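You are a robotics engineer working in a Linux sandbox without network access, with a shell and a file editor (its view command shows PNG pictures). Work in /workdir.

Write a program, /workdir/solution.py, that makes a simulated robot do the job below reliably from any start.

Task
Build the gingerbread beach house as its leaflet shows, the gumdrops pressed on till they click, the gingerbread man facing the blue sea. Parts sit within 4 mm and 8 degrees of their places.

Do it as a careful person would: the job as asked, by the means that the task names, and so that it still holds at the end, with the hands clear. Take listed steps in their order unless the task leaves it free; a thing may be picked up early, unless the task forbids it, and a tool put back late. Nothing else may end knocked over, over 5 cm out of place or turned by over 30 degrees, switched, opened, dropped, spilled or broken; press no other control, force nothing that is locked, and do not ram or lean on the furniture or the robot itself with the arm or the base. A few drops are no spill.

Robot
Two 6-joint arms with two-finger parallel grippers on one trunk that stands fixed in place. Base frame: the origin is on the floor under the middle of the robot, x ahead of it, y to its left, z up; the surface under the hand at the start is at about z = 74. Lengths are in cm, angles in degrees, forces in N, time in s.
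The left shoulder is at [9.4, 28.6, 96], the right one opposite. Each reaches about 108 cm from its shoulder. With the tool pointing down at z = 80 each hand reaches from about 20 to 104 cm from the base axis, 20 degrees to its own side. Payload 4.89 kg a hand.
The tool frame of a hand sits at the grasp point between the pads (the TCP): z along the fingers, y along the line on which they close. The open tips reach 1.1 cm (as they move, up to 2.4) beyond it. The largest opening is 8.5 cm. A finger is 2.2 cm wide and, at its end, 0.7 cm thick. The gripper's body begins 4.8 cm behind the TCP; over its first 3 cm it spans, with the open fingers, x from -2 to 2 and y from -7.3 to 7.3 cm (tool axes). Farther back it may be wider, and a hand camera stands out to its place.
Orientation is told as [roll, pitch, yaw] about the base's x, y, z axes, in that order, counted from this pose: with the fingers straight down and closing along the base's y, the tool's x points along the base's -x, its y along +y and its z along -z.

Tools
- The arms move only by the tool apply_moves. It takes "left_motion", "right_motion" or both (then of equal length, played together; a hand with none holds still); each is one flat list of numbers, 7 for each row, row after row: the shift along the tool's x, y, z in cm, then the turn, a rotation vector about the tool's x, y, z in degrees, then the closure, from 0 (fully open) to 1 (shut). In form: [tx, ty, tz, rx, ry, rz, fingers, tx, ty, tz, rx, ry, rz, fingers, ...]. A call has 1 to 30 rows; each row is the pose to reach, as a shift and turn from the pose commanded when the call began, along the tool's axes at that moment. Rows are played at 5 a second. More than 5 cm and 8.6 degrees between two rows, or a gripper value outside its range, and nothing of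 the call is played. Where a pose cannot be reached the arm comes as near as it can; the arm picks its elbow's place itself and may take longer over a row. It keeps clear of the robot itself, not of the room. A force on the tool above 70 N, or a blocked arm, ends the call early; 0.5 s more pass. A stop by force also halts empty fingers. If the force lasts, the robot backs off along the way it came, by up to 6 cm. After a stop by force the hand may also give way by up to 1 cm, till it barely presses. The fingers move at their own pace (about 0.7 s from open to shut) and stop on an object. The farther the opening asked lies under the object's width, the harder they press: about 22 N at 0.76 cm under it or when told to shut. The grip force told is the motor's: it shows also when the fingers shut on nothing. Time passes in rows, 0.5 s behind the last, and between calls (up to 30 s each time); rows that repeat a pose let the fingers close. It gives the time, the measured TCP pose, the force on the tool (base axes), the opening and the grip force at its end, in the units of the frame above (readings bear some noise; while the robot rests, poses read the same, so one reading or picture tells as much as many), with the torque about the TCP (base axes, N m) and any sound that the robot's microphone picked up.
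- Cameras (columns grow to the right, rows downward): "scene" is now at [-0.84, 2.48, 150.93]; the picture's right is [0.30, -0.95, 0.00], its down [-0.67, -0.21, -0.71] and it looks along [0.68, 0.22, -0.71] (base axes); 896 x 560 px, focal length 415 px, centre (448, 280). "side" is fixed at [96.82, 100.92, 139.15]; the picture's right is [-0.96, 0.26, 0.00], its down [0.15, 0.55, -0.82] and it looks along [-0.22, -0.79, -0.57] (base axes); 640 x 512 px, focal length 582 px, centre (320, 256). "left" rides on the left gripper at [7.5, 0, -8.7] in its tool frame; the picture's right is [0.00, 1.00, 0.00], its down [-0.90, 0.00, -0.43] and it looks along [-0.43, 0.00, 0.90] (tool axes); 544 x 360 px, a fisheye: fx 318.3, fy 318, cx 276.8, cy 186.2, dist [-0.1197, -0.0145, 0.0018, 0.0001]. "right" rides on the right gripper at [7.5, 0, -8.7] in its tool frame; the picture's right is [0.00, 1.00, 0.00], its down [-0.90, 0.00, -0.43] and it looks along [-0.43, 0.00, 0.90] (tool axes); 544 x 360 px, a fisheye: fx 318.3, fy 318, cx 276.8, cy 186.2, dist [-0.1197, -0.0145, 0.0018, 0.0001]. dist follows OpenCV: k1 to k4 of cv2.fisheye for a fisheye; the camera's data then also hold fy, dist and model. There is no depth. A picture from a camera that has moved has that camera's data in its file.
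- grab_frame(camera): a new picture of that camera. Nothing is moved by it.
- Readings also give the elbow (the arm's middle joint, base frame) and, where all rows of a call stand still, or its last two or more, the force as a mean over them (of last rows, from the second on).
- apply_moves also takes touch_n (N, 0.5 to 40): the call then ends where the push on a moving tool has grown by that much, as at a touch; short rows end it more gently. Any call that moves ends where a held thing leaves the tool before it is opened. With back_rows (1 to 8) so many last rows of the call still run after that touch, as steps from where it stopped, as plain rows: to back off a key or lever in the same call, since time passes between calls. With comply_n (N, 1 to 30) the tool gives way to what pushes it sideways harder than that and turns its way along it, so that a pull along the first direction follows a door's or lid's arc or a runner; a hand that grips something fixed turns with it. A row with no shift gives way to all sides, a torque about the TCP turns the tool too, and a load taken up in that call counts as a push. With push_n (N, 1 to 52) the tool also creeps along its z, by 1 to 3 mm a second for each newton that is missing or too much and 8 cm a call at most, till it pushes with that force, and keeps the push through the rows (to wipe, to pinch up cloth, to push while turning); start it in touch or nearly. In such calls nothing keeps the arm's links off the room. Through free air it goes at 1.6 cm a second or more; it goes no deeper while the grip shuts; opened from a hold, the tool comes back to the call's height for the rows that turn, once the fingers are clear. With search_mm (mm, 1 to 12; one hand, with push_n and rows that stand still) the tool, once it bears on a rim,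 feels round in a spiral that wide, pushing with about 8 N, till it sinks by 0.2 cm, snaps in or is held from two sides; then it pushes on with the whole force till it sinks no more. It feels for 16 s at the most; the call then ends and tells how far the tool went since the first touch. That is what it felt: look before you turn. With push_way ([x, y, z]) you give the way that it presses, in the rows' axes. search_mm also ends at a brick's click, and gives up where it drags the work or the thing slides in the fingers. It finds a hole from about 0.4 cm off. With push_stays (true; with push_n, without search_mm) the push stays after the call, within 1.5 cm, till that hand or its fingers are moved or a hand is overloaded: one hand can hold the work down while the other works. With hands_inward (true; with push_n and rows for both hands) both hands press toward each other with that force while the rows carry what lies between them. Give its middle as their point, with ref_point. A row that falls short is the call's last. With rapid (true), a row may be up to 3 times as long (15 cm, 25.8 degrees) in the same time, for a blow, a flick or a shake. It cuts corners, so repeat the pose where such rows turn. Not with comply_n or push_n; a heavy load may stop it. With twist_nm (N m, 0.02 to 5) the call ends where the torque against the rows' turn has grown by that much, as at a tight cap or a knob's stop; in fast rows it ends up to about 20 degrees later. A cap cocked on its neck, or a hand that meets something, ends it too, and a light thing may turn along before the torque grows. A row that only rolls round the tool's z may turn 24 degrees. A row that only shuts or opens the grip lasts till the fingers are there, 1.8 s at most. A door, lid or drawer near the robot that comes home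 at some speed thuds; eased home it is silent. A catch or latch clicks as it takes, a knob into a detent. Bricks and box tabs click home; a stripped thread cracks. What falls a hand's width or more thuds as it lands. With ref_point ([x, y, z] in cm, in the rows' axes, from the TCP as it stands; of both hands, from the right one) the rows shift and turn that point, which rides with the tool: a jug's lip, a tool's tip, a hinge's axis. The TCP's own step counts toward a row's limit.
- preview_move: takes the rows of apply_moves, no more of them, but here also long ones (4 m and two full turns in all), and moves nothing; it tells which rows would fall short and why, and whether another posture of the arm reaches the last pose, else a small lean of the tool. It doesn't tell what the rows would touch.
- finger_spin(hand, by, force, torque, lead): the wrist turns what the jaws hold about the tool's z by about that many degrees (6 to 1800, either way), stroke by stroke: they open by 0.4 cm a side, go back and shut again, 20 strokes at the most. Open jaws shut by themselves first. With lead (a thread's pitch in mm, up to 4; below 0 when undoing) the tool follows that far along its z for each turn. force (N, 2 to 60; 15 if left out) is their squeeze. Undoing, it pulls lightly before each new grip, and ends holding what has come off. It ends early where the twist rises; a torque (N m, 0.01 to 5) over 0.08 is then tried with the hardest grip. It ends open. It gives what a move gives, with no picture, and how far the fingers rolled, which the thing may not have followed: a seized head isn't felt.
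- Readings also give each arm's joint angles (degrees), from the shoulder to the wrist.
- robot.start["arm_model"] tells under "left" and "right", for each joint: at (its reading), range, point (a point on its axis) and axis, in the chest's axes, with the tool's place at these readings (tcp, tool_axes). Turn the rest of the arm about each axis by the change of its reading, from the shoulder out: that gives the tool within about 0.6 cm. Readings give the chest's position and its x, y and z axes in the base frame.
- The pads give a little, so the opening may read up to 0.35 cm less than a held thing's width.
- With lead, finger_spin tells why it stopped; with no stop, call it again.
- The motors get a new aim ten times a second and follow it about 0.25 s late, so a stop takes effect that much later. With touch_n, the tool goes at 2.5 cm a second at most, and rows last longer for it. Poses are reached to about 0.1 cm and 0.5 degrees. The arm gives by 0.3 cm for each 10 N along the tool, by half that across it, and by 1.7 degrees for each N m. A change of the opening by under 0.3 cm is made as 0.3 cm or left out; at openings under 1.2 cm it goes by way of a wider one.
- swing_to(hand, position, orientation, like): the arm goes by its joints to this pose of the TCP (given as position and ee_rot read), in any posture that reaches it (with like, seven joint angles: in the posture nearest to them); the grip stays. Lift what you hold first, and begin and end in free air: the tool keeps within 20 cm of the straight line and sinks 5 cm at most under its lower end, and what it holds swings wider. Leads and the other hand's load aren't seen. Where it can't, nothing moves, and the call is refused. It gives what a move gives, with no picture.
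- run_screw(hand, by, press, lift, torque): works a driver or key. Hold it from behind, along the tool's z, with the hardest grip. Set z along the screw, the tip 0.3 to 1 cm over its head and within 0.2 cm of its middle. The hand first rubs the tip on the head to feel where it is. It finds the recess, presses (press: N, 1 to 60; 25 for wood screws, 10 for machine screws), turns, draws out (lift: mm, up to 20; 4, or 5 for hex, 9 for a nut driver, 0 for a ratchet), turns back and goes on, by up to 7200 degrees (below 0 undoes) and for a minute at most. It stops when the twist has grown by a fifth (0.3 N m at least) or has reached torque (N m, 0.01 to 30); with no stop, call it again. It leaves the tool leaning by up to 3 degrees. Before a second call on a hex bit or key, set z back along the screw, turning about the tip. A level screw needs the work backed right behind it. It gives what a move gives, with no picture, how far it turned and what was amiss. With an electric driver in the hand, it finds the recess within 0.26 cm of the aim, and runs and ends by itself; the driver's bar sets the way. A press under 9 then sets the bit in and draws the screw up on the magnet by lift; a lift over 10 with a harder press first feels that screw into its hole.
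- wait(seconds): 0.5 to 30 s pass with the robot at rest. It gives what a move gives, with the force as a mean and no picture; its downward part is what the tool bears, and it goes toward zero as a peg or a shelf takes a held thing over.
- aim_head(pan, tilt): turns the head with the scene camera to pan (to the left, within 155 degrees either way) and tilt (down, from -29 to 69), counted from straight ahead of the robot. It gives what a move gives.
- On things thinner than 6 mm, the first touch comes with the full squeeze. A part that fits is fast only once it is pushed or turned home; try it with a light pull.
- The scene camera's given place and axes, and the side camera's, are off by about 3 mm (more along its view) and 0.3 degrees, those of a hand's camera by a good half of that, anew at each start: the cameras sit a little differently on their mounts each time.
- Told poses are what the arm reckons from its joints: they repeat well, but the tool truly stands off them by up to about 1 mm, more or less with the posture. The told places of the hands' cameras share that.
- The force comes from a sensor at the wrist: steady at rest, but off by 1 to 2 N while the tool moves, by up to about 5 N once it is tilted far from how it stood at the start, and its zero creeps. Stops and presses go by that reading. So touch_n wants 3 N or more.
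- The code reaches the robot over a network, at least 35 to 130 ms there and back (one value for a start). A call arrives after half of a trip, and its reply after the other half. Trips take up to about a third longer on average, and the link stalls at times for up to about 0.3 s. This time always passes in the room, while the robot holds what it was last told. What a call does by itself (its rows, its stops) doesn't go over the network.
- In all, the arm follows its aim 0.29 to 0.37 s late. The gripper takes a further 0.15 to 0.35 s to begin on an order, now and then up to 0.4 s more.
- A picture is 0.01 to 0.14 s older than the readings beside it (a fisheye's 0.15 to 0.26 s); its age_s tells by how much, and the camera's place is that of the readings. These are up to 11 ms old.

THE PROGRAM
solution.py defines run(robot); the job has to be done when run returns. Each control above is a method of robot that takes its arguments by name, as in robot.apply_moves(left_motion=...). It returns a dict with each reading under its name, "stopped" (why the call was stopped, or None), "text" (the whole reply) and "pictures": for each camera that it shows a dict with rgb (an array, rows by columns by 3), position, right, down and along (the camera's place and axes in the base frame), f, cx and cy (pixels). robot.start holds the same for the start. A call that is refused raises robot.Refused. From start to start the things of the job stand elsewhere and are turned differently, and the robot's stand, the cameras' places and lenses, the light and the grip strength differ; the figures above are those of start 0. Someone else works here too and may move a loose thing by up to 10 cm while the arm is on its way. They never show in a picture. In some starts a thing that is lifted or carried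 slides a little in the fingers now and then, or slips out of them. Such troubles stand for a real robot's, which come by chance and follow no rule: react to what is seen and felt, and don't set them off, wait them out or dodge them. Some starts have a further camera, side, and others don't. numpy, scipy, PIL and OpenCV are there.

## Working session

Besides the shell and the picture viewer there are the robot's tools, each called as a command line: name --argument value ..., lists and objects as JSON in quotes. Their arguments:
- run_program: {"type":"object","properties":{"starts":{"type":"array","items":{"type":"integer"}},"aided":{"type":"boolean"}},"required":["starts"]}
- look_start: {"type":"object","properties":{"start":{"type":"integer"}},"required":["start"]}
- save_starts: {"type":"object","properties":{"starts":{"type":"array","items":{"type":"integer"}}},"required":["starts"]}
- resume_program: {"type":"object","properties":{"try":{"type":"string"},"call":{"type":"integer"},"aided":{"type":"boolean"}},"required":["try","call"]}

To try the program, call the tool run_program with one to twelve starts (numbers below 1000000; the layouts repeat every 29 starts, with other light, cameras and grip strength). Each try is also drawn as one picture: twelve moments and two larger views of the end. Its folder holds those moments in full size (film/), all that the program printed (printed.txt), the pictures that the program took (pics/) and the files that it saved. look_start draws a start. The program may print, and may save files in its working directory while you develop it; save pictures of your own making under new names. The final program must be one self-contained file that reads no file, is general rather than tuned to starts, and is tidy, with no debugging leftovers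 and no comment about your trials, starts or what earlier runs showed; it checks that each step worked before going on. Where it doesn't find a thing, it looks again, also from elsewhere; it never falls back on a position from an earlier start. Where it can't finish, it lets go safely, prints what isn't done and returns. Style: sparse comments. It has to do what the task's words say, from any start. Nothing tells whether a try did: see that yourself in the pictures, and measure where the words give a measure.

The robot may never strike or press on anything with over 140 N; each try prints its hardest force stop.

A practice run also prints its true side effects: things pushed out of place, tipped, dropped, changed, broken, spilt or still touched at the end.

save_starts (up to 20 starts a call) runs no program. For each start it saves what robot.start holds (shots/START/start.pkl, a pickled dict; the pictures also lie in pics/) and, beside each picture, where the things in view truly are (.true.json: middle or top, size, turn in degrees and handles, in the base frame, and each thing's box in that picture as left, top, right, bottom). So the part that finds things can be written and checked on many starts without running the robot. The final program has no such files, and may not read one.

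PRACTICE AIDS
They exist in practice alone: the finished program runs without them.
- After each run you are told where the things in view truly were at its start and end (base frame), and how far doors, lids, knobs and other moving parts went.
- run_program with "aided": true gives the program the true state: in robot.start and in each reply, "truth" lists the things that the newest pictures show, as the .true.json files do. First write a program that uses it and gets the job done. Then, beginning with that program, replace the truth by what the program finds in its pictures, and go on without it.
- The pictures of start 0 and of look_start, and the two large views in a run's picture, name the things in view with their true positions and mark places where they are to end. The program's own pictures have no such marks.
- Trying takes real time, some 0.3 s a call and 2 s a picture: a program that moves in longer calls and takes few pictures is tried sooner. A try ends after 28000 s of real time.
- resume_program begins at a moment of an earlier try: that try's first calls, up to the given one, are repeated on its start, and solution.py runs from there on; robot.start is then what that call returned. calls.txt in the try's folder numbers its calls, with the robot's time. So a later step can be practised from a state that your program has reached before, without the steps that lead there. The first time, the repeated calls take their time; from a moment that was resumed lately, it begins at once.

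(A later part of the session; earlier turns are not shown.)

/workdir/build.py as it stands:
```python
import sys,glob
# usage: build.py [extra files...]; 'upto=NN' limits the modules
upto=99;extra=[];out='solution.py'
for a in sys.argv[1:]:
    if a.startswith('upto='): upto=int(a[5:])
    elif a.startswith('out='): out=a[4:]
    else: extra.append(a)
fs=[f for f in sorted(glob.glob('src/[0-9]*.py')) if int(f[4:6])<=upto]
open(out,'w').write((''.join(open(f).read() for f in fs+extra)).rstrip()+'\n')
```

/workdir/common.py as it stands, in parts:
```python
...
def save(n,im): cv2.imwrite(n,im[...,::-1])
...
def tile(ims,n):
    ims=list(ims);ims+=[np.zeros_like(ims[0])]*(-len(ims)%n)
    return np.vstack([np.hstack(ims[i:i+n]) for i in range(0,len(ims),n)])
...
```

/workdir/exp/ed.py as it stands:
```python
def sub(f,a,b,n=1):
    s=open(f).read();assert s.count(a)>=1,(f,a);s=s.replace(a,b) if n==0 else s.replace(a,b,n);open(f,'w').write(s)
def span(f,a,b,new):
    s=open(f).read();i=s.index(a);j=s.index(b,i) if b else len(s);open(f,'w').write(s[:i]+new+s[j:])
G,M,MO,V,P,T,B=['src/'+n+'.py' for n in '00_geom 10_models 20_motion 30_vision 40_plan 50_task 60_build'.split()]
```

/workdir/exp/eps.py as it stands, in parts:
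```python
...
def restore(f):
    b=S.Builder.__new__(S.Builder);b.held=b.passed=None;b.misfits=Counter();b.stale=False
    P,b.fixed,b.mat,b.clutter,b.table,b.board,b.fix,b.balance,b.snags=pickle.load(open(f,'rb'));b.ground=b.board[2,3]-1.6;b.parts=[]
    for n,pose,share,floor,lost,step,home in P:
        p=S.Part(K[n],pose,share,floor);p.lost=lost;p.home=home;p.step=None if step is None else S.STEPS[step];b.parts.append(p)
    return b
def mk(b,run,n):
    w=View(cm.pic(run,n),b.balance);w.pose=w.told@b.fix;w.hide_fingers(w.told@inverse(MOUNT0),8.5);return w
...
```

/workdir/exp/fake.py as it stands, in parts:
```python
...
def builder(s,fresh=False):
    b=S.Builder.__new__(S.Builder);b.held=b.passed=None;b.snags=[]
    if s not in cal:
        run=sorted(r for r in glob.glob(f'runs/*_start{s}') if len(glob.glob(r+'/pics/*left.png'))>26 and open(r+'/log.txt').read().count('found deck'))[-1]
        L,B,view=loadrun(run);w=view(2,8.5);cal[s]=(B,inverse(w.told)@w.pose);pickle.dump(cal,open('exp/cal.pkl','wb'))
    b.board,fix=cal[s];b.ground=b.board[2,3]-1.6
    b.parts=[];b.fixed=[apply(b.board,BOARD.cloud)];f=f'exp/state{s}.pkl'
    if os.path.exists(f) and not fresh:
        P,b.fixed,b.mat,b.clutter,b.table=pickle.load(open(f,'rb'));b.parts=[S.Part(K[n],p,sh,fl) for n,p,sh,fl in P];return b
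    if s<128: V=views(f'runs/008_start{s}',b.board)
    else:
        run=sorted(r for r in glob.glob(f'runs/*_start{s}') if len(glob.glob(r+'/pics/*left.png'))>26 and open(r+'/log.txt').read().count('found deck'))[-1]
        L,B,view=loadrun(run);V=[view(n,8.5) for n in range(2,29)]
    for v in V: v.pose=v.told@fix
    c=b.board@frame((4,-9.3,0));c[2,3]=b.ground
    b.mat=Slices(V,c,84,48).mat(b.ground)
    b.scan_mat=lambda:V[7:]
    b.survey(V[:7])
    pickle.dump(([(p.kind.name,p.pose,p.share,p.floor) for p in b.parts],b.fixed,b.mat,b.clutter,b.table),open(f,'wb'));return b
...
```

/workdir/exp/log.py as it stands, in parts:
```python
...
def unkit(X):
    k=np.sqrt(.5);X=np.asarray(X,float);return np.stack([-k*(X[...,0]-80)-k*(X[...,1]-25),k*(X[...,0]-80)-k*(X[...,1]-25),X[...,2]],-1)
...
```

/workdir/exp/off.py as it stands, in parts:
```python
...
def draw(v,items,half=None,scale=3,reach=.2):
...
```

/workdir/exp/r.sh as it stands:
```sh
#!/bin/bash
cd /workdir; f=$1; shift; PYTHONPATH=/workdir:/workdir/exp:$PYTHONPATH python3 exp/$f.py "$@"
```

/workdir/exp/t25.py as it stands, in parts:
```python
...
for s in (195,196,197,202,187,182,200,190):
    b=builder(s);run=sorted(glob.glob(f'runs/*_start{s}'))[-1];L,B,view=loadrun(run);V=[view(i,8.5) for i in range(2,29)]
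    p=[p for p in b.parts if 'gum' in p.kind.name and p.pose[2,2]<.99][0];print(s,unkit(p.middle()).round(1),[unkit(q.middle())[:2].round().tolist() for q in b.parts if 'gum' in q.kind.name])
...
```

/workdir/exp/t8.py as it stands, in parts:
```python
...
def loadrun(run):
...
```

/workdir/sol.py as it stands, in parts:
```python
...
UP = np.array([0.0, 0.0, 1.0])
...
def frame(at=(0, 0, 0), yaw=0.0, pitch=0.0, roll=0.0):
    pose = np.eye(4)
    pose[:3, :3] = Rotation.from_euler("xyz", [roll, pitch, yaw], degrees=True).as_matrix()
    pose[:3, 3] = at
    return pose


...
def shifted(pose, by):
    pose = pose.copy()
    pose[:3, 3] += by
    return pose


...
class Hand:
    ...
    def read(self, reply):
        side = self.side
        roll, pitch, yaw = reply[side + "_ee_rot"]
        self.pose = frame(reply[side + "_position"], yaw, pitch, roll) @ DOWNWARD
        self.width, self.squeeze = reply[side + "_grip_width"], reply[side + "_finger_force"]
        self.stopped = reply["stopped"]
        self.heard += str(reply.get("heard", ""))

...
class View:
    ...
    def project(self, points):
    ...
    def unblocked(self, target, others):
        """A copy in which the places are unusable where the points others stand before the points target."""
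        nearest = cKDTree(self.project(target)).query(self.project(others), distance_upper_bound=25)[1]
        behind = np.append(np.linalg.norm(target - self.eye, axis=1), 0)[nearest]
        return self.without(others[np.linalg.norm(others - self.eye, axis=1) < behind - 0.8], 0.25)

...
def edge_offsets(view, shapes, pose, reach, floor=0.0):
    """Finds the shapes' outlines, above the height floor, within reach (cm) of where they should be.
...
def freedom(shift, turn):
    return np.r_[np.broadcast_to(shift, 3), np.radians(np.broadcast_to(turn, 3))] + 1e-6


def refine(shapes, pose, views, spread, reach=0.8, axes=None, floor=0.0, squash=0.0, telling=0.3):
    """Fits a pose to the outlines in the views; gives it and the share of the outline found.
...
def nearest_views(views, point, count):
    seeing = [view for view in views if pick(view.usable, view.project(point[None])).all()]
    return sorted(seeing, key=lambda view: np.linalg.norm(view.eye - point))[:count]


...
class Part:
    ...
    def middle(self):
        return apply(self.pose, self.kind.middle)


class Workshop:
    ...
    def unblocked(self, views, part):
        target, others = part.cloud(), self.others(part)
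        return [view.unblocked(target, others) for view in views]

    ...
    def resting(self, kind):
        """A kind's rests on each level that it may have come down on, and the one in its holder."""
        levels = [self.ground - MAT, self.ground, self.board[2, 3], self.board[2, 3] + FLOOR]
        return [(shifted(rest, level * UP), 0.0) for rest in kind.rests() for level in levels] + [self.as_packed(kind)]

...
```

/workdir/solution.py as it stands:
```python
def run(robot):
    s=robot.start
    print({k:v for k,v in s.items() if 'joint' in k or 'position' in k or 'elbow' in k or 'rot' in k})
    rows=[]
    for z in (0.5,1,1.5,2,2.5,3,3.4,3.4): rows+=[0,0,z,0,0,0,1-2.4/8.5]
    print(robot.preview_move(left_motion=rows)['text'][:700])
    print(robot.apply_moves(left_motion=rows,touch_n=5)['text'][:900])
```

```bash
cd /workdir && PYTHONPATH=exp python3 - <<'E'
from ed import *
sub(T,"return [(shifted(rest, level * UP), 0.0) for rest","return [(shifted(rest, level * UP), None if kind.size > 2 else 0.0) for rest")
E
python3 build.py out=sol.py; V=1 exp/r.sh t33 runs/022_start198 "(96,)" | grep -v -E "^found|^icing" | tail -8 | cut -c1-250; grep -A130 "SEARCH red gumdrop 96" runs/022_start198/log.txt | grep -E "^sightings|^refound" | cut -c1-300; exp/r.sh t26 runs/022_start198 "[6,-11.84,76.1]" 45 "list(range(117,123))"
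```

```text
sightings stilt [(0.4, 0.88, 0), (0.3, 0.85, 0), (0.3, 0.85, 0), (0.26, 0.82, 0)]
sightings ridge [(0.12, 0.7, 0), (0.0, 0.26, 0), (0.0, 0.25, 0), (0.0, 0.23, 0)]
sightings red gumdrop [(0.58, 0.94, 0), (0.54, 0.92, 178)]
sightings green gumdrop [(0.29, 0.85, 0), (0.24, 0.8, 0)]
sightings red gumdrop [(0.21, 0.79, 167), (0.15, 0.77, 169), (0.09, 0.77, 168)]
blobs [(2.25, [6.0, -12.0])]
sightings red gumdrop []
198 96 red gumdrop [] spots [-1.0] 15s [] 
sightings red gumdrop [(0.21, 0.79, 167), (0.15, 0.77, 169), (0.09, 0.77, 168)]
sightings red gumdrop [(0.17, 0.69, 160), (0.24, 0.76, 154), (0.13, 0.65, 140), (0.15, 0.68, 60), (0.14, 0.67, 180), (0.1, 0.68, 180), (0.06, 0.65, 160), (0.04, 0.61, 60)]
refound red gumdrop 0.76 [6.01,-11.84,76.14] -89.84 154.36
sightings red gumdrop [(0.11, 0.66, 90), (0.02, 0.53, 90)]
sightings red gumdrop [(0.15, 0.66, 160), (0.12, 0.63, 40), (0.16, 0.69, 80), (0.12, 0.65, 100), (0.15, 0.68, 60), (0.14, 0.67, 180), (0.09, 0.67, 180), (0.06, 0.65, 160), (0.07, 0.68, 60)]
refound red gumdrop 0.69 [5.52,-12.14,76.26] 92.88 80.0
```

View /workdir/o.png

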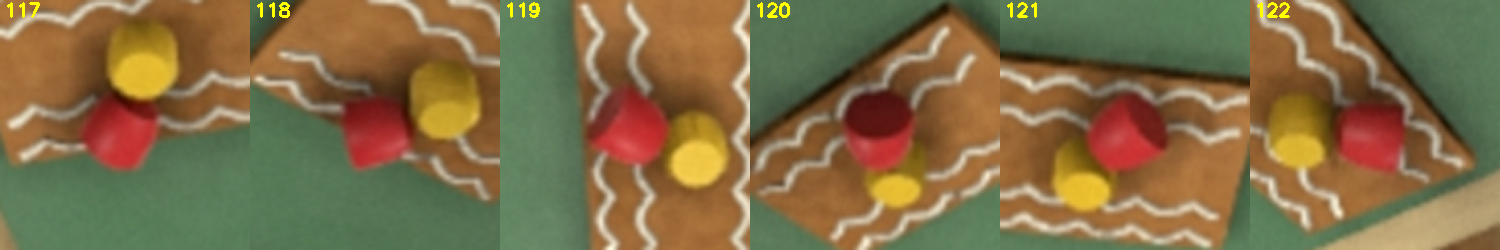

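```bash
cd /workdir && cat > exp/t34.py <<'E'
from eps import *
run='runs/022_start198';b=restore(run+'/state96.pkl');g=[mk(b,run,n) for n in range(117,123)];c=frame(kit(6,-11.84,76.2));R=[];k=RED_DROP
for r in Rotation.random(60,1).as_matrix():
    pose=c.copy();pose[:3,:3]=r;pose=pose@frame(-k.middle)
    for reach in (.6,.3): pose,sh=refine(k.shapes,pose,g,freedom(1,15),reach,c,telling=.7)
    R.append((sh,np.degrees(np.arccos(pose[2,2])),np.degrees(np.arctan2(pose[1,2],pose[0,2])),pose))
R.sort(key=lambda r:-r[0]);print([np.round(r[:3],2).tolist() for r in R[:14]])
save('o.png',tile([cv2.resize(draw(v,[(k.shapes,R[0][3])],(150,0),4),(250,250)) for v in g]+[cv2.resize(cv2.getRectSubPix((np.dstack([v.map('red')]*3)*255).astype(np.uint8),(75,75),tuple(v.project(c[:3,3]).tolist())),(250,250)) for v in g],6))
E
exp/r.sh t34
```

```text
[[0.8, 94.17, 2.95], [0.8, 94.34, 2.82], [0.79, 93.47, 2.1], [0.78, 94.11, 3.44], [0.78, 94.55, 3.92], [0.78, 94.27, 3.82], [0.78, 94.52, 0.33], [0.77, 89.9, 2.95], [0.77, 93.93, 2.07], [0.75, 152.93, -111.15], [0.74, 154.45, -107.59], [0.74, 154.69, -104.01], [0.74, 149.08, -96.09], [0.74, 103.65, 14.61]]
```

View /workdir/o.png

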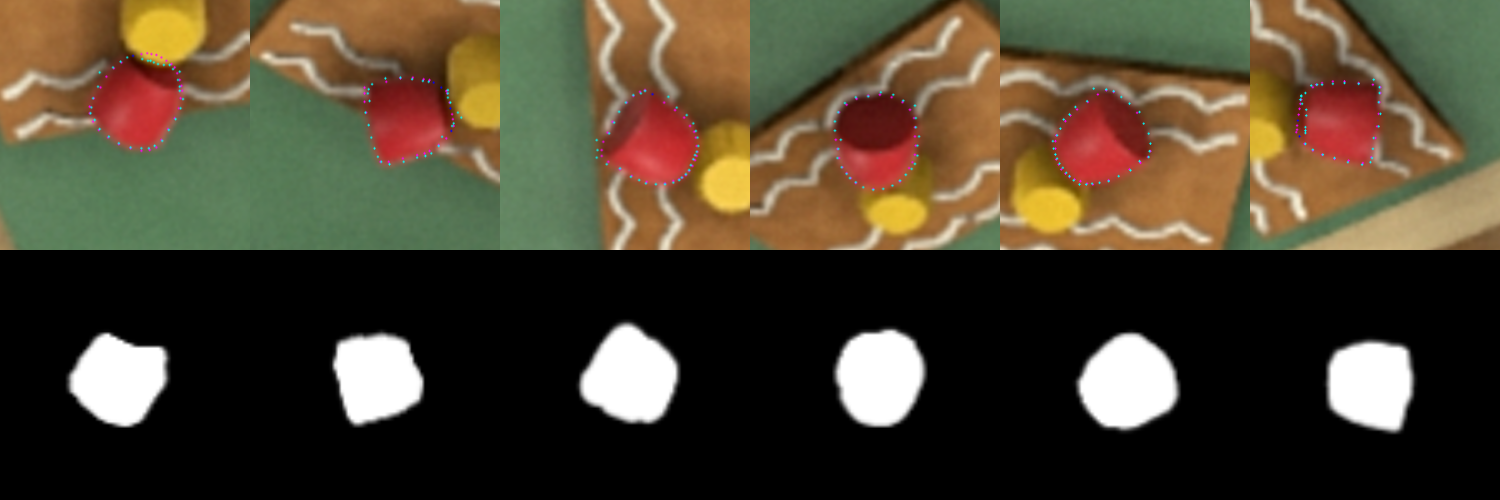

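```bash
cd /workdir && cat > exp/t35.py <<'E'
from eps import *
def resid(k,pose,views,tol):
    F=[edge_offsets(v,k.shapes,pose,.16) for v in views];o,w=(np.concatenate([f[i] for f in F]) for i in (2,3));o=o-np.median(o[w>0])
    return [((w>0)/(1+(o/t)**2)).mean() for t in tol]
out={}
for s in map(int,sys.argv[1:]):
    b=builder(s,True);run=sorted(r for r in glob.glob(f'runs/*_start{s}') if len(glob.glob(r+'/pics/*left.png'))>26 and open(r+'/log.txt').read().count('found deck'))[-1]
    L,B,view=loadrun(run);V=[view(n,8.5) for n in range(2,29)]
    for p in b.parts:
        k=p.kind
        if k.size<2 and (p.pose[2,2]<.99 or p.share<.8):
            g=b.unblocked(nearest_views(V,p.middle(),7),p);c=frame(p.middle());R=[]
            for r in Rotation.random(50,1).as_matrix():
                pose=c.copy();pose[:3,:3]=r;pose=pose@frame(-k.middle)
                for reach in (.5,.3): pose,sh=refine(k.shapes,pose,g,freedom(1,15),reach,c,telling=.7)
                R.append((sh,*resid(k,pose,g,(.04,)),pose))
            txt=''
            for i in (0,1):
                R.sort(key=lambda r:-r[i]);z=R[0][2][:3,2];o=[r for r in R if r[2][:3,2]@z<.8][0]
                txt+=f" | {R[0][i]:.2f}@{np.degrees(np.arccos(z[2])):.0f} off{np.degrees(np.arccos(min(1,z@p.pose[:3,2]))):.0f} vs {o[i]:.2f}@{np.degrees(np.arccos(o[2][2,2])):.0f}"
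            print(s,k.name[:3],unkit(p.middle()).round(1),f"{p.share:.2f}@{np.degrees(np.arccos(p.pose[2,2])):.0f}",txt,flush=True)
E
(exp/r.sh t35 182 183 187 190 191 195 196 198 199 200 > a.txt 2>&1 &  exp/r.sh t35 201 202 203 204 205 207 208 209 210 211 212 > b.txt 2>&1; wait); cat a.txt b.txt | grep -v icing
```

```text
182 gre [13.9 -4.6 75.7] 0.76@0  | 0.81@7 off7 vs 0.75@179 | 0.57@8 off8 vs 0.54@179
182 gre [ 12.4 -18.4  74.8] 0.81@92  | 0.84@92 off0 vs 0.68@37 | 0.62@92 off0 vs 0.46@36
183 gre [26.2 -2.6 75.6] 0.74@0  | 0.79@9 off9 vs 0.73@170 | 0.56@9 off9 vs 0.52@175
187 gre [ 35.  -17.4  74.9] 0.83@93  | 0.84@89 off5 vs 0.61@21 | 0.66@93 off1 vs 0.47@21
190 red [ 25.2 -18.7  74.9] 0.84@91  | 0.87@90 off1 vs 0.71@169 | 0.66@91 off1 vs 0.48@37
190 gre [34.3  0.8 75.2] 0.84@38  | 0.86@33 off6 vs 0.79@87 | 0.63@39 off1 vs 0.55@87
195 gre [-26.1 -18.6  74.8] 0.74@90  | 0.75@90 off3 vs 0.64@40 | 0.58@90 off3 vs 0.46@32
196 red [ 12.9 -18.5  74.8] 0.86@90  | 0.86@91 off1 vs 0.78@21 | 0.65@91 off1 vs 0.55@18
196 gre [30.1 -2.2 75.7] 0.79@0  | 0.80@2 off2 vs 0.76@178 | 0.54@4 off4 vs 0.52@169
196 gre [19.  -1.1 75.8] 0.75@0  | 0.76@6 off6 vs 0.75@176 | 0.51@1 off1 vs 0.51@176
198 red [-13.1 -18.8  74.9] 0.92@178  | 0.93@178 off1 vs 0.85@10 | 0.76@178 off1 vs 0.62@10
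199 gre [30.9 -9.4 75.7] 0.76@0  | 0.77@5 off5 vs 0.74@179 | 0.57@4 off4 vs 0.52@179
200 red [-10.1 -19.6  74.8] 0.91@112  | 0.91@113 off1 vs 0.78@33 | 0.72@113 off1 vs 0.51@28
202 red [-25.4 -17.9  75.2] 0.83@33  | 0.83@32 off1 vs 0.71@94 | 0.61@32 off2 vs 0.49@94
203 red [ 11.1 -17.8  75.2] 0.89@36  | 0.90@37 off1 vs 0.73@113 | 0.73@37 off1 vs 0.53@114
Traceback (most recent call last):
  File "/workdir/exp/t35.py", line 7, in <module>
    b=builder(s,True);run=sorted(r for r in glob.glob(f'runs/*_start{s}') if len(glob.glob(r+'/pics/*left.png'))>26 and open(r+'/log.txt').read().count('found deck'))[-1]
  File "/workdir/exp/fake.py", line 16, in builder
    run=sorted(r for r in glob.glob(f'runs/*_start{s}') if len(glob.glob(r+'/pics/*left.png'))>26 and open(r+'/log.txt').read().count('found deck'))[-1]
        ~~~~~~~~~~~~~~~~~~~~~~~~~~~~~~~~~~~~~~~~~~~~~~~~~~~~~~~~~~~~~~~~~~~~~~~~~~~~~~~~~~~~~~~~~~~~~~~~~~~~~~~~~~~~~~~~~~~~~~~~~~~~~~~~~~~~~~~~~~~~^^^^
IndexError: list index out of range
```

```bash
cd /workdir && grep -E "^board|sightings deck|^found" runs/023_start204/log.txt | head -5 | cut -c1-200; for s in 203 205 207 208 209 210 211 212; do echo -n "$s: "; grep -m1 "sightings deck" runs/023_start$s/log.txt | cut -c1-100; done; exp/r.sh t26 runs/023_start204 "[-26.7,10.4,75.5]" 170 "[5,6,16,17,18,27]"
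```

```text
board [90.52,22.3,76.56] -134.88 [-0.06,0.24,-0.04] 1.0 [1.58,5.12]
sightings deck [(0.0, 0.06, 0), (0.0, 0.02, 0), (0.0, 0.02, 0), (0.0, 0.04, 0)]
found surfboard 0.71 [18.78,-5.83,74.97] -134.22 0.0
found gingerbread man 0.81 [27.49,-5.82,76.13] -134.69 0.0
found stilt 0.75 [15.79,-12.64,74.94] -134.8 0.0
203: sightings deck [(0.06, 0.61, 0), (0.0, 0.08, 0), (0.0, 0.05, 0), (0.0, 0.08, 0)]
205: sightings deck [(0.08, 0.65, 0), (0.0, 0.23, 0), (0.0, 0.23, 0), (0.0, 0.08, 0)]
207: sightings deck [(0.11, 0.73, 0), (0.0, 0.17, 0)]
208: sightings deck [(0.09, 0.67, 0), (0.0, 0.09, 0), (0.0, 0.03, 0)]
209: sightings deck [(0.1, 0.68, 0), (0.0, 0.04, 0), (0.0, 0.1, 0), (0.0, 0.08, 0)]
210: sightings deck [(0.09, 0.66, 0), (0.0, 0.05, 0), (0.0, 0.06, 0), (0.0, 0.09, 0)]
211: sightings deck [(0.07, 0.64, 0), (0.0, 0.07, 0), (0.0, 0.08, 0), (0.0, 0.07, 0)]
212: sightings deck [(0.07, 0.63, 0), (0.0, 0.1, 0), (0.0, 0.04, 0)]
```

View /workdir/o.png

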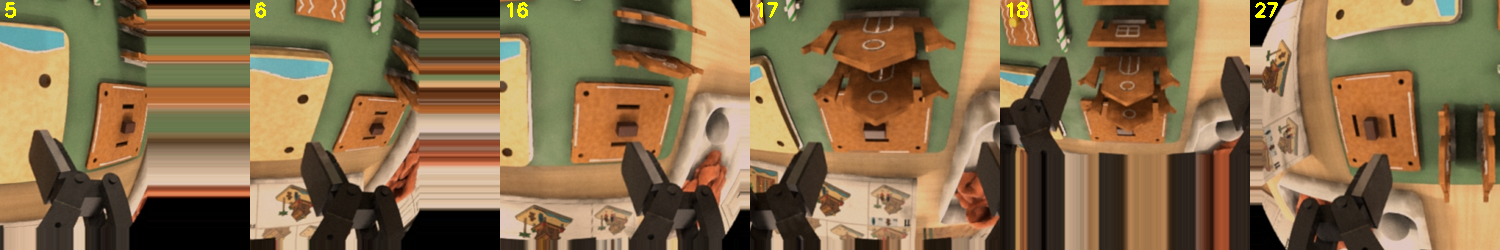

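```bash
cd /workdir && ls && wc -l src/*.py && cat src/00_geom.py src/10_models.py
```

```text
__pycache__
a.txt
b.txt
build.py
c004.npy
common.py
exp
lib0.py
log.txt
o.png
o1.png
pics
runs
shots
sol.py
solution.py
src
src_v1
src_v2
src_v3
src_v4
src_v5
start0
v
   84 src/00_geom.py
  248 src/10_models.py
  176 src/20_motion.py
  417 src/30_vision.py
  164 src/40_plan.py
  316 src/50_task.py
  495 src/60_build.py
 1900 total
"""Builds the gingerbread beach house with the left arm, guided by that hand's camera."""
import copy
import itertools
from collections import Counter
from contextlib import suppress

import cv2
import numpy as np
from scipy import ndimage
from scipy.spatial import cKDTree
from scipy.spatial.transform import Rotation


class Setback(Exception):
    """Something went wrong that a new try may put right."""


class Trouble(Exception):
    """The job cannot go on."""


# ---------------------------------------------------------------- geometry (cm, degrees, 4x4 poses)

UP = np.array([0.0, 0.0, 1.0])
DOWNWARD = np.diag([-1.0, 1.0, -1.0, 1.0])


def frame(at=(0, 0, 0), yaw=0.0, pitch=0.0, roll=0.0):
    pose = np.eye(4)
    pose[:3, :3] = Rotation.from_euler("xyz", [roll, pitch, yaw], degrees=True).as_matrix()
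    pose[:3, 3] = at
    return pose


def twist(vector):
    """The pose of a shift (cm) followed by a rotation vector (radians)."""
    pose = np.eye(4)
    pose[:3, :3] = Rotation.from_rotvec(vector[3:6]).as_matrix()
    pose[:3, 3] = vector[:3]
    return pose


def inverse(pose):
    return np.linalg.inv(pose)


def apply(pose, points):
    return np.asarray(points) @ pose[:3, :3].T + pose[:3, 3]


def shifted(pose, by):
    pose = pose.copy()
    pose[:3, 3] += by
    return pose


def unit(vectors):
    return vectors / np.maximum(np.linalg.norm(vectors, axis=-1, keepdims=True), 1e-9)


def rotation_vector(pose):
    return Rotation.from_matrix(pose[:3, :3]).as_rotvec(degrees=True)


def difference(a, b):
    """Distance and angle between two poses."""
    step = inverse(a) @ b
    return np.linalg.norm(step[:3, 3]), np.linalg.norm(rotation_vector(step))


def heading(pose):
    return np.degrees(np.arctan2(pose[1, 0], pose[0, 0]))


def leaning(pose):
    """Angle between the pose's z axis and the vertical line."""
    return np.degrees(np.arccos(min(abs(pose[2, 2]), 1.0)))


def tool(at, yaw, tilt=0.0):
    """A tool pose whose fingers point down, leaning by tilt toward the direction yaw."""
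    return frame(at, yaw, -tilt) @ DOWNWARD


# ---------------------------------------------------------------- the kit


class Prism:
    """A solid between two rings of corners."""

    def __init__(self, first, second, colour):
        self.rings = np.array([first, second], float)
        self.colour = colour
        a, b = self.rings
        cap = unit(np.cross(a, np.roll(a, -1, 0)).sum(0))
        if cap @ (b - a).mean(0) < 0:
            self.rings, cap = self.rings[:, ::-1], -cap
        a, b = self.rings
        self.cap = cap
        self.sides = unit(np.cross(np.roll(a, -1, 0) - a, b - a))

    def contour(self, eye, spacing):
        """Points of the outline as seen from eye, with the edge's direction and its outward side."""
        a, b = self.rings
        sides, before = self.sides, np.roll(self.sides, 1, 0)
        front = ((eye - a) * sides).sum(1) > 0
        edges = [(a, b, sides + before, front != np.roll(front, 1))]
        for ring, cap in ((a, -self.cap), (b, self.cap)):
            edges.append((ring, np.roll(ring, -1, 0), sides + cap, front != ((eye - ring[0]) @ cap > 0)))
        start, end, out = (np.concatenate([edge[i][edge[3]] for edge in edges]) for i in range(3))
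        return along_edges(start, end, out, spacing)

    def surface(self, spacing):
        a, b = (along_outline(ring, self.rings[0], spacing) for ring in self.rings)
        levels = np.linspace(0, 1, int(np.linalg.norm(b[0] - a[0]) / spacing) + 2)
        points = [a + (b - a) * level for level in levels]
        across = unit(a[1] - a[0])
        axes = np.array([across, np.cross(self.cap, across)])
        for ring in self.rings:
            flat = (ring - ring.mean(0)) @ axes.T
            grid = itertools.product(*(np.arange(lo, hi, spacing) for lo, hi in zip(flat.min(0), flat.max(0))))
            inside = [p for p in grid if cv2.pointPolygonTest(flat.astype(np.float32), p, True) > 0.1]
            points.append(np.reshape(inside, (-1, 2)) @ axes + ring.mean(0))
        return np.concatenate(points)


class Dome:
    """A convex round solid, from the (radius, height) of its rings."""

    def __init__(self, profile, colour):
        self.colour = colour
        self.layers = [upright(circle(r), z, top, colour, narrow / r) for (r, z), (narrow, top) in zip(profile, profile[1:])]
        self.corners = np.concatenate([np.insert(circle(r), 2, z, 1) for r, z in profile])

    def contour(self, eye, spacing):
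        rays = self.corners - eye
        axes = np.linalg.svd(rays.mean(0)[None])[2]
        flat = rays @ axes[1:].T / (rays @ axes[:1].T)
        ring = self.corners[cv2.convexHull(flat.astype(np.float32), returnPoints=False)[:, 0]]
        return along_edges(ring, np.roll(ring, -1, 0), ring - self.corners.mean(0), 2 * spacing)

    def surface(self, spacing):
        return np.concatenate([layer.surface(spacing) for layer in self.layers])


class Opening:
    """The rim of a hole or slot in a level face, seen from above."""

    colour = "shade"

    def __init__(self, outline, height):
        self.ring = np.insert(outline, 2, height, 1)

    def contour(self, eye, spacing):
        ring = self.ring if unit(eye - self.ring[0])[2] > 0.3 else self.ring[:0]
        ahead = np.roll(ring, -1, 0)
        return along_edges(ring, ahead, np.cross(ahead - ring, UP), spacing)


def along_edges(start, end, out, spacing):
    counts = np.ceil(np.linalg.norm(end - start, axis=1) / spacing).astype(int)
    edge = np.repeat(np.arange(len(counts)), counts)
    share = (np.arange(len(edge)) - (np.cumsum(counts) - counts)[edge] + 0.5) / counts[edge]
    return start[edge] + (end - start)[edge] * share[:, None], unit(end - start)[edge], out[edge]


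def along_outline(ring, gauge, spacing):
    counts = np.ceil(np.linalg.norm(np.roll(gauge, -1, 0) - gauge, axis=1) / spacing).astype(int)
    return np.concatenate([np.linspace(p, q, n, endpoint=False) for p, q, n in zip(ring, np.roll(ring, -1, 0), counts)])


def circle(radius, at=(0, 0), corners=20):
    angles = np.linspace(0, 2 * np.pi, corners, endpoint=False)
    return np.c_[np.cos(angles), np.sin(angles)] * radius + at


def rectangle(length, width, at=(0, 0)):
    return np.array([[1, 1], [-1, 1], [-1, -1], [1, -1]]) * [length / 2, width / 2] + at


def upright(outline, bottom, top, colour, taper=1.0):
    return Prism(np.insert(outline, 2, bottom, 1), np.insert(outline * taper, 2, top, 1), colour)


def cookie(half, colour):
    """A flat cookie in the x-z plane, from the right half of its outline."""
    half = np.array(half, float)
    outline = np.concatenate([half, (half[half[:, 0] > 0] * [-1, 1])[::-1]])
    return Prism(np.insert(outline, 1, -0.3, 1), np.insert(outline, 1, 0.3, 1), colour)


class Kind:
    """A sort of part: its solids, its symmetry about z (0: round) and how it is gripped.

    widths maps the gripping directions to the width there (None: any direction); the pads
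    cover the heights band; squeeze is how far under the width the fingers are sent; stand
    is its origin's height over the mat in the kit; cuts are the heights it is known by.
    Once it has fallen over: spans lists (x, z, yaw, width) for gripping it from above; flank is
    the height at which a round one is gripped to stand it up; wing is the (x, z, tilt) at which
    the other hand holds a flat one meanwhile.
    """

    def __init__(self, name, solids, symmetry, widths, band, squeeze, stand, cuts, openings=(), holder=None,
                 spans=(), flank=None, wing=None):
        self.name, self.solids, self.symmetry = name, solids, symmetry
        self.widths, self.band, self.squeeze = widths, band, squeeze
        self.stand, self.cuts, self.spans, self.flank, self.wing = stand, cuts, spans, flank, wing
        self.holder = None if holder is None else upright(holder, -stand, HOLDER - stand, "white").surface(0.4)
        self.openings = list(openings)
        self.shapes = solids + self.openings
        self.cloud = np.concatenate([solid.surface(0.4) for solid in solids])
        low, high = self.cloud.min(0), self.cloud.max(0)
        self.middle, self.size, self.top, self.girth = (low + high) / 2, (high - low).max(), high[2], high[1]
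        self.tint = STRICTER.get(solids[0].colour, solids[0].colour)

    def rests(self):
        """The ways it can rest on level ground, outside a holder."""
        standing, lying = frame((0, 0, -self.cloud[:, 2].min())), frame((0, 0, self.girth), roll=90) @ frame(-self.middle)
        return [lying] if self.wing else [standing, lying] if self.flank else [standing]

    def eased(self, pose, share):
        """The pose turned by a share of the way to its nearest rest, and set on level ground at the origin."""
        up = pose[2, :3]
        goal = up * [0, 1, 0] if self.wing else up * [1, 1, 0] if self.flank and up[2] <= 0.6 else UP
        goal = pose[:3, :3] @ unit(goal + [0, 1e-4, 0])
        turned = twist(np.r_[0, 0, 0, unit(np.cross(goal, UP)) * np.arccos(min(goal[2], 1.0)) * share]) @ pose
        return shifted(turned, -np.r_[apply(turned, self.middle)[:2], apply(turned, self.cloud)[:, 2].min()])

    def probes(self, rng):
        """Points, from its middle, just inside and just outside the walls of its main colour, with their weights."""
        walls = [along_edges(ring, np.roll(ring, -1, 0), solid.sides, 0.2)
                 for solid in self.solids if solid.colour == self.solids[0].colour for ring in np.linspace(*solid.rings, 20)[3:-3]]
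        points, _, out = (np.concatenate(column) for column in zip(*walls))
        chosen = rng.choice(len(points), 130)
        probes = np.concatenate([points[chosen] + by * out[chosen] for by in (-0.25, 0.4)]) - self.middle
        return probes.T.astype(np.float32), np.repeat([1.0, -0.6], 130) / 130

    def reversed(self, pose):
        """The pose in which its first solid fills the same space the other way up."""
        centre = frame(self.solids[0].rings[:, :, 2].mean() * UP)
        return pose @ centre @ frame(roll=180) @ inverse(centre)


class Step:
    """A step of the leaflet: a part's place on the board and the kind of part that carries it.

    drop is how far over its place the fingers may have to let it go; rim is how far over
    that height the part meets its hole or pin (0: it just rests there).
    """

    def __init__(self, kind, place, base, rim, drop=0.0):
        self.kind, self.place, self.base, self.rim, self.drop = kind, place, base, rim, drop


def leaves():
    blade = np.array([[0.8, 0.3], [0.8, -0.3], [2.0, -0.8], [3.3, 0.0], [2.0, 0.8]])
    return [upright(blade @ frame(yaw=60 * i)[:2, :2].T, 0, 0.45, "green") for i in range(6)]


def gumdrop(colour):
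    solids = [Dome([(0.86, 0), (0.845, 0.92), (0.7, 1.36), (0.41, 1.65)], colour)]
    spans = [(0, z, 0, 1.72) for z in (0.5, 1.1, -0.1)] + [(x, 0.82, 90, 1.65) for x in (0, -0.6, 0.6)]
    return Kind(colour + " gumdrop", solids, 0, {None: 1.75}, (0.25, 1.1), 0.42, 0.0, (0.5,), spans=spans, flank=1.82)


HOLDER, MAT = 1.15, 0.9
STRICTER = {"iced": "brown", "bark": "stripe"}
CORNERS = [(-5.7, 4.5), (-5.7, -4.5), (5.7, 4.5), (5.7, -4.5)]
FLAT = {0: 0.6, 180: 0.6}
STILT = Kind("stilt", [upright(circle(0.7), 0, 4.5, "candy"), upright(circle(0.275), 4.5, 6.0, "white")],
             0, {None: 1.4}, (2.3, 4.5), 0.55, 0.0, (3.2, 4.2), holder=circle(1.0),
             spans=[(0, z, 0, 1.4) for z in (2.3, 1.2, 3.4, 0.2, 4.4)] + [(0, 3.0, 90, 6.0)], flank=4.1)
DECK = Kind("deck", [upright(rectangle(14, 11.6), 0, 0.6, "iced"), upright(rectangle(2.8, 1.6), 0.6, 2.2, "dark")],
            2, {0: 1.6, 180: 1.6, 90: 2.8, 270: 2.8}, (0.85, 2.2), 0.35, 0.0, (0.5, 1.5),
            [Opening(circle(0.35, at, 12), 0.6) for at in CORNERS]
            + [Opening(rectangle(3.3, 0.68, (0, y)), 0.6) for y in (-2.8, 2.8)])
RED_DROP, GREEN_DROP = gumdrop("red"), gumdrop("green")
GABLE = Kind("gable", [cookie([(1.5, -0.9), (1.6, -0.6), (1.6, 0), (4.6, 0), (4.6, 2.4), (5.1, 4.6), (5.8, 5.3),
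                               (5.45, 5.7), (5.05, 5.06), (3.5, 6.15), (3.5, 2.5), (2.85, 2.5), (2.85, 6.0),
                               (2.65, 6.75), (0, 8.6)], "brown")],
             2, FLAT, (5.8, 8.2), 0.45, 1.1, (0.9, 1.9, 3.4, 5.4, 6.9), holder=rectangle(7.0, 2.0),
             spans=[(0, -1.25, 0, 3.2)], wing=(-2.3, 2.8, 75))
WALL = Kind("wall", [cookie([(2.35, 0), (2.45, 0.5), (2.45, 2.5), (3.15, 2.5), (3.15, 0.5), (3.25, 0), (4.2, 0),
                             (4.2, 5.5)], "brown")],
            2, FLAT, (3.4, 5.5), 0.45, 0.0, (3.0, 4.0, 5.0), holder=rectangle(4.2, 2.0),
            spans=[(x, 2.75, 90, 5.5) for x in (0, -0.8, 0.8)], wing=(-2.6, 2.0, 75))
ROOF = Kind("roof", [upright(rectangle(8.8, 5.9), 0, 0.5, "iced"), upright(circle(0.8), 0.5, 1.9, "yellow")],
            2, {None: 1.6}, (0.7, 1.9), 0.36, 0.0, (0.45, 1.3))
RIDGE = Kind("ridge", [Prism(np.insert(circle(0.45), 0, -4.4, 1), np.insert(circle(0.45), 0, 4.4, 1), "mint")],
             2, {0: 0.9, 180: 0.9}, (-0.38, 0.45), 0.28, 1.3, (0.0,), holder=rectangle(7.0, 1.8))
RIDGE.holder = RIDGE.holder[abs(RIDGE.holder[:, 0]) > 2.2]
TRUNK = Kind("palm trunk", [upright(circle(0.6), 0, 12.2, "bark"), upright(circle(0.275), 12.2, 13.4, "white")],
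             0, {None: 1.2}, (8.8, 12.2), 0.42, 0.0, (3.0, 5.0, 8.0, 9.0, 11.0), holder=circle(0.95),
             spans=[(0, z, 0, 1.2) for z in (6, 4, 8, 2, 10, 12)], flank=9.5)
PALM = Kind("palm top", leaves() + [upright(circle(0.87), 0, 1.5, "dark")], 6, {None: 1.7}, (0.65, 1.5), 0.35,
            0.0, (0.4, 1.3), [Opening(circle(0.35, corners=12), 1.5)])
MAN = Kind("gingerbread man", [cookie([(0.8, -0.9), (0.9, 0), (1.55, 0), (1.5, 0.5), (0.9, 2.3), (1.0, 2.7), (1.9, 2.65),
                                       (2.2, 3.0), (2.0, 3.55), (0.65, 3.95), (0.95, 4.4), (0.95, 4.95), (0.55, 5.45),
                                       (0, 5.6)], "iced")],
           1, FLAT, (3.2, 5.4), 0.45, 1.1, (0.9, 1.9, 3.2, 4.7), holder=rectangle(3.6, 1.9),
           spans=[(0, z, 0, 1.9) for z in (5.2, 5.5)], wing=(0.5, 0.5, 105))
SURFBOARD = Kind("surfboard", [cookie([(0.65, 0), (0.85, 1.35), (1.15, 2.85), (1.3, 3.85), (1.2, 4.85), (0.95, 5.85),
                                       (0.5, 6.85), (0, 7.5)], "blue")],
                 2, FLAT, (4.6, 7.0), 0.45, 0.0, (2.0, 3.0, 4.0, 5.0), holder=rectangle(3.4, 1.9),
                 spans=[(0, z, 0, 2.6) for z in (4.5, 4.0)], wing=(0.5, 0.7, 110))

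# The board's frame: under the middle of the house, on the sand; the sea lies toward -y.
PALM_HOLE, MAN_SLOT, SURF_SLOT = (12.6, 2.6), (13.4, -4.4), (9.6, -6.8)
SOCKET, FLOOR, APEX, PITCH = 1.2, 3.9, 12.5, 35.0
BOARD = Kind("board", [upright(rectangle(24.8, 14.2, (3.6, 0.9)), -1.6, 0, "sand"),
                       upright(rectangle(23.6, 2.0, (3.6, -7.4)), -1.6, 0, "blue")], 1, {}, None, 0, 1.6, (0.0,),
             [Opening(circle(0.74, at), 0) for at in CORNERS] + [Opening(circle(0.64, PALM_HOLE), 0)]
             + [Opening(rectangle(1.9, 0.68, MAN_SLOT), 0), Opening(rectangle(1.7, 0.68, SURF_SLOT), 0)])


def roof_place(side):
    return frame((0, 0, APEX), 90 * side) @ frame(roll=PITCH) @ frame((0, -3.2, 0))


STEPS = (
    [Step(STILT, frame((*at, -SOCKET)), BOARD, SOCKET) for at in CORNERS]
    + [Step(DECK, frame((0, 0, FLOOR - 0.6)), BOARD, 1.5)]
    + [Step(RED_DROP if at[1] < 0 else GREEN_DROP, frame((*at, FLOOR)), DECK, 0.6, drop=0.3) for at in CORNERS]
    + [Step(GABLE, frame((0, y, FLOOR)), DECK, 0.9) for y in (2.8, -2.8)]
    + [Step(WALL, frame((x, 0, FLOOR), 90), DECK, 6.6) for x in (-3.2, 3.2)]
    + [Step(ROOF, roof_place(side), DECK, 0) for side in (-1, 1)]
    + [Step(RIDGE, frame((0, 0, APEX + 0.5), 90), DECK, 0, drop=0.65)]
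    + [Step(TRUNK, frame((*PALM_HOLE, -SOCKET)), BOARD, SOCKET), Step(PALM, frame((*PALM_HOLE, 11.0), 30), TRUNK, 1.2)]
    + [Step(MAN, frame((*MAN_SLOT, 0)), BOARD, 0.9), Step(SURFBOARD, frame((*SURF_SLOT, -SOCKET)), BOARD, SOCKET)]
)
```

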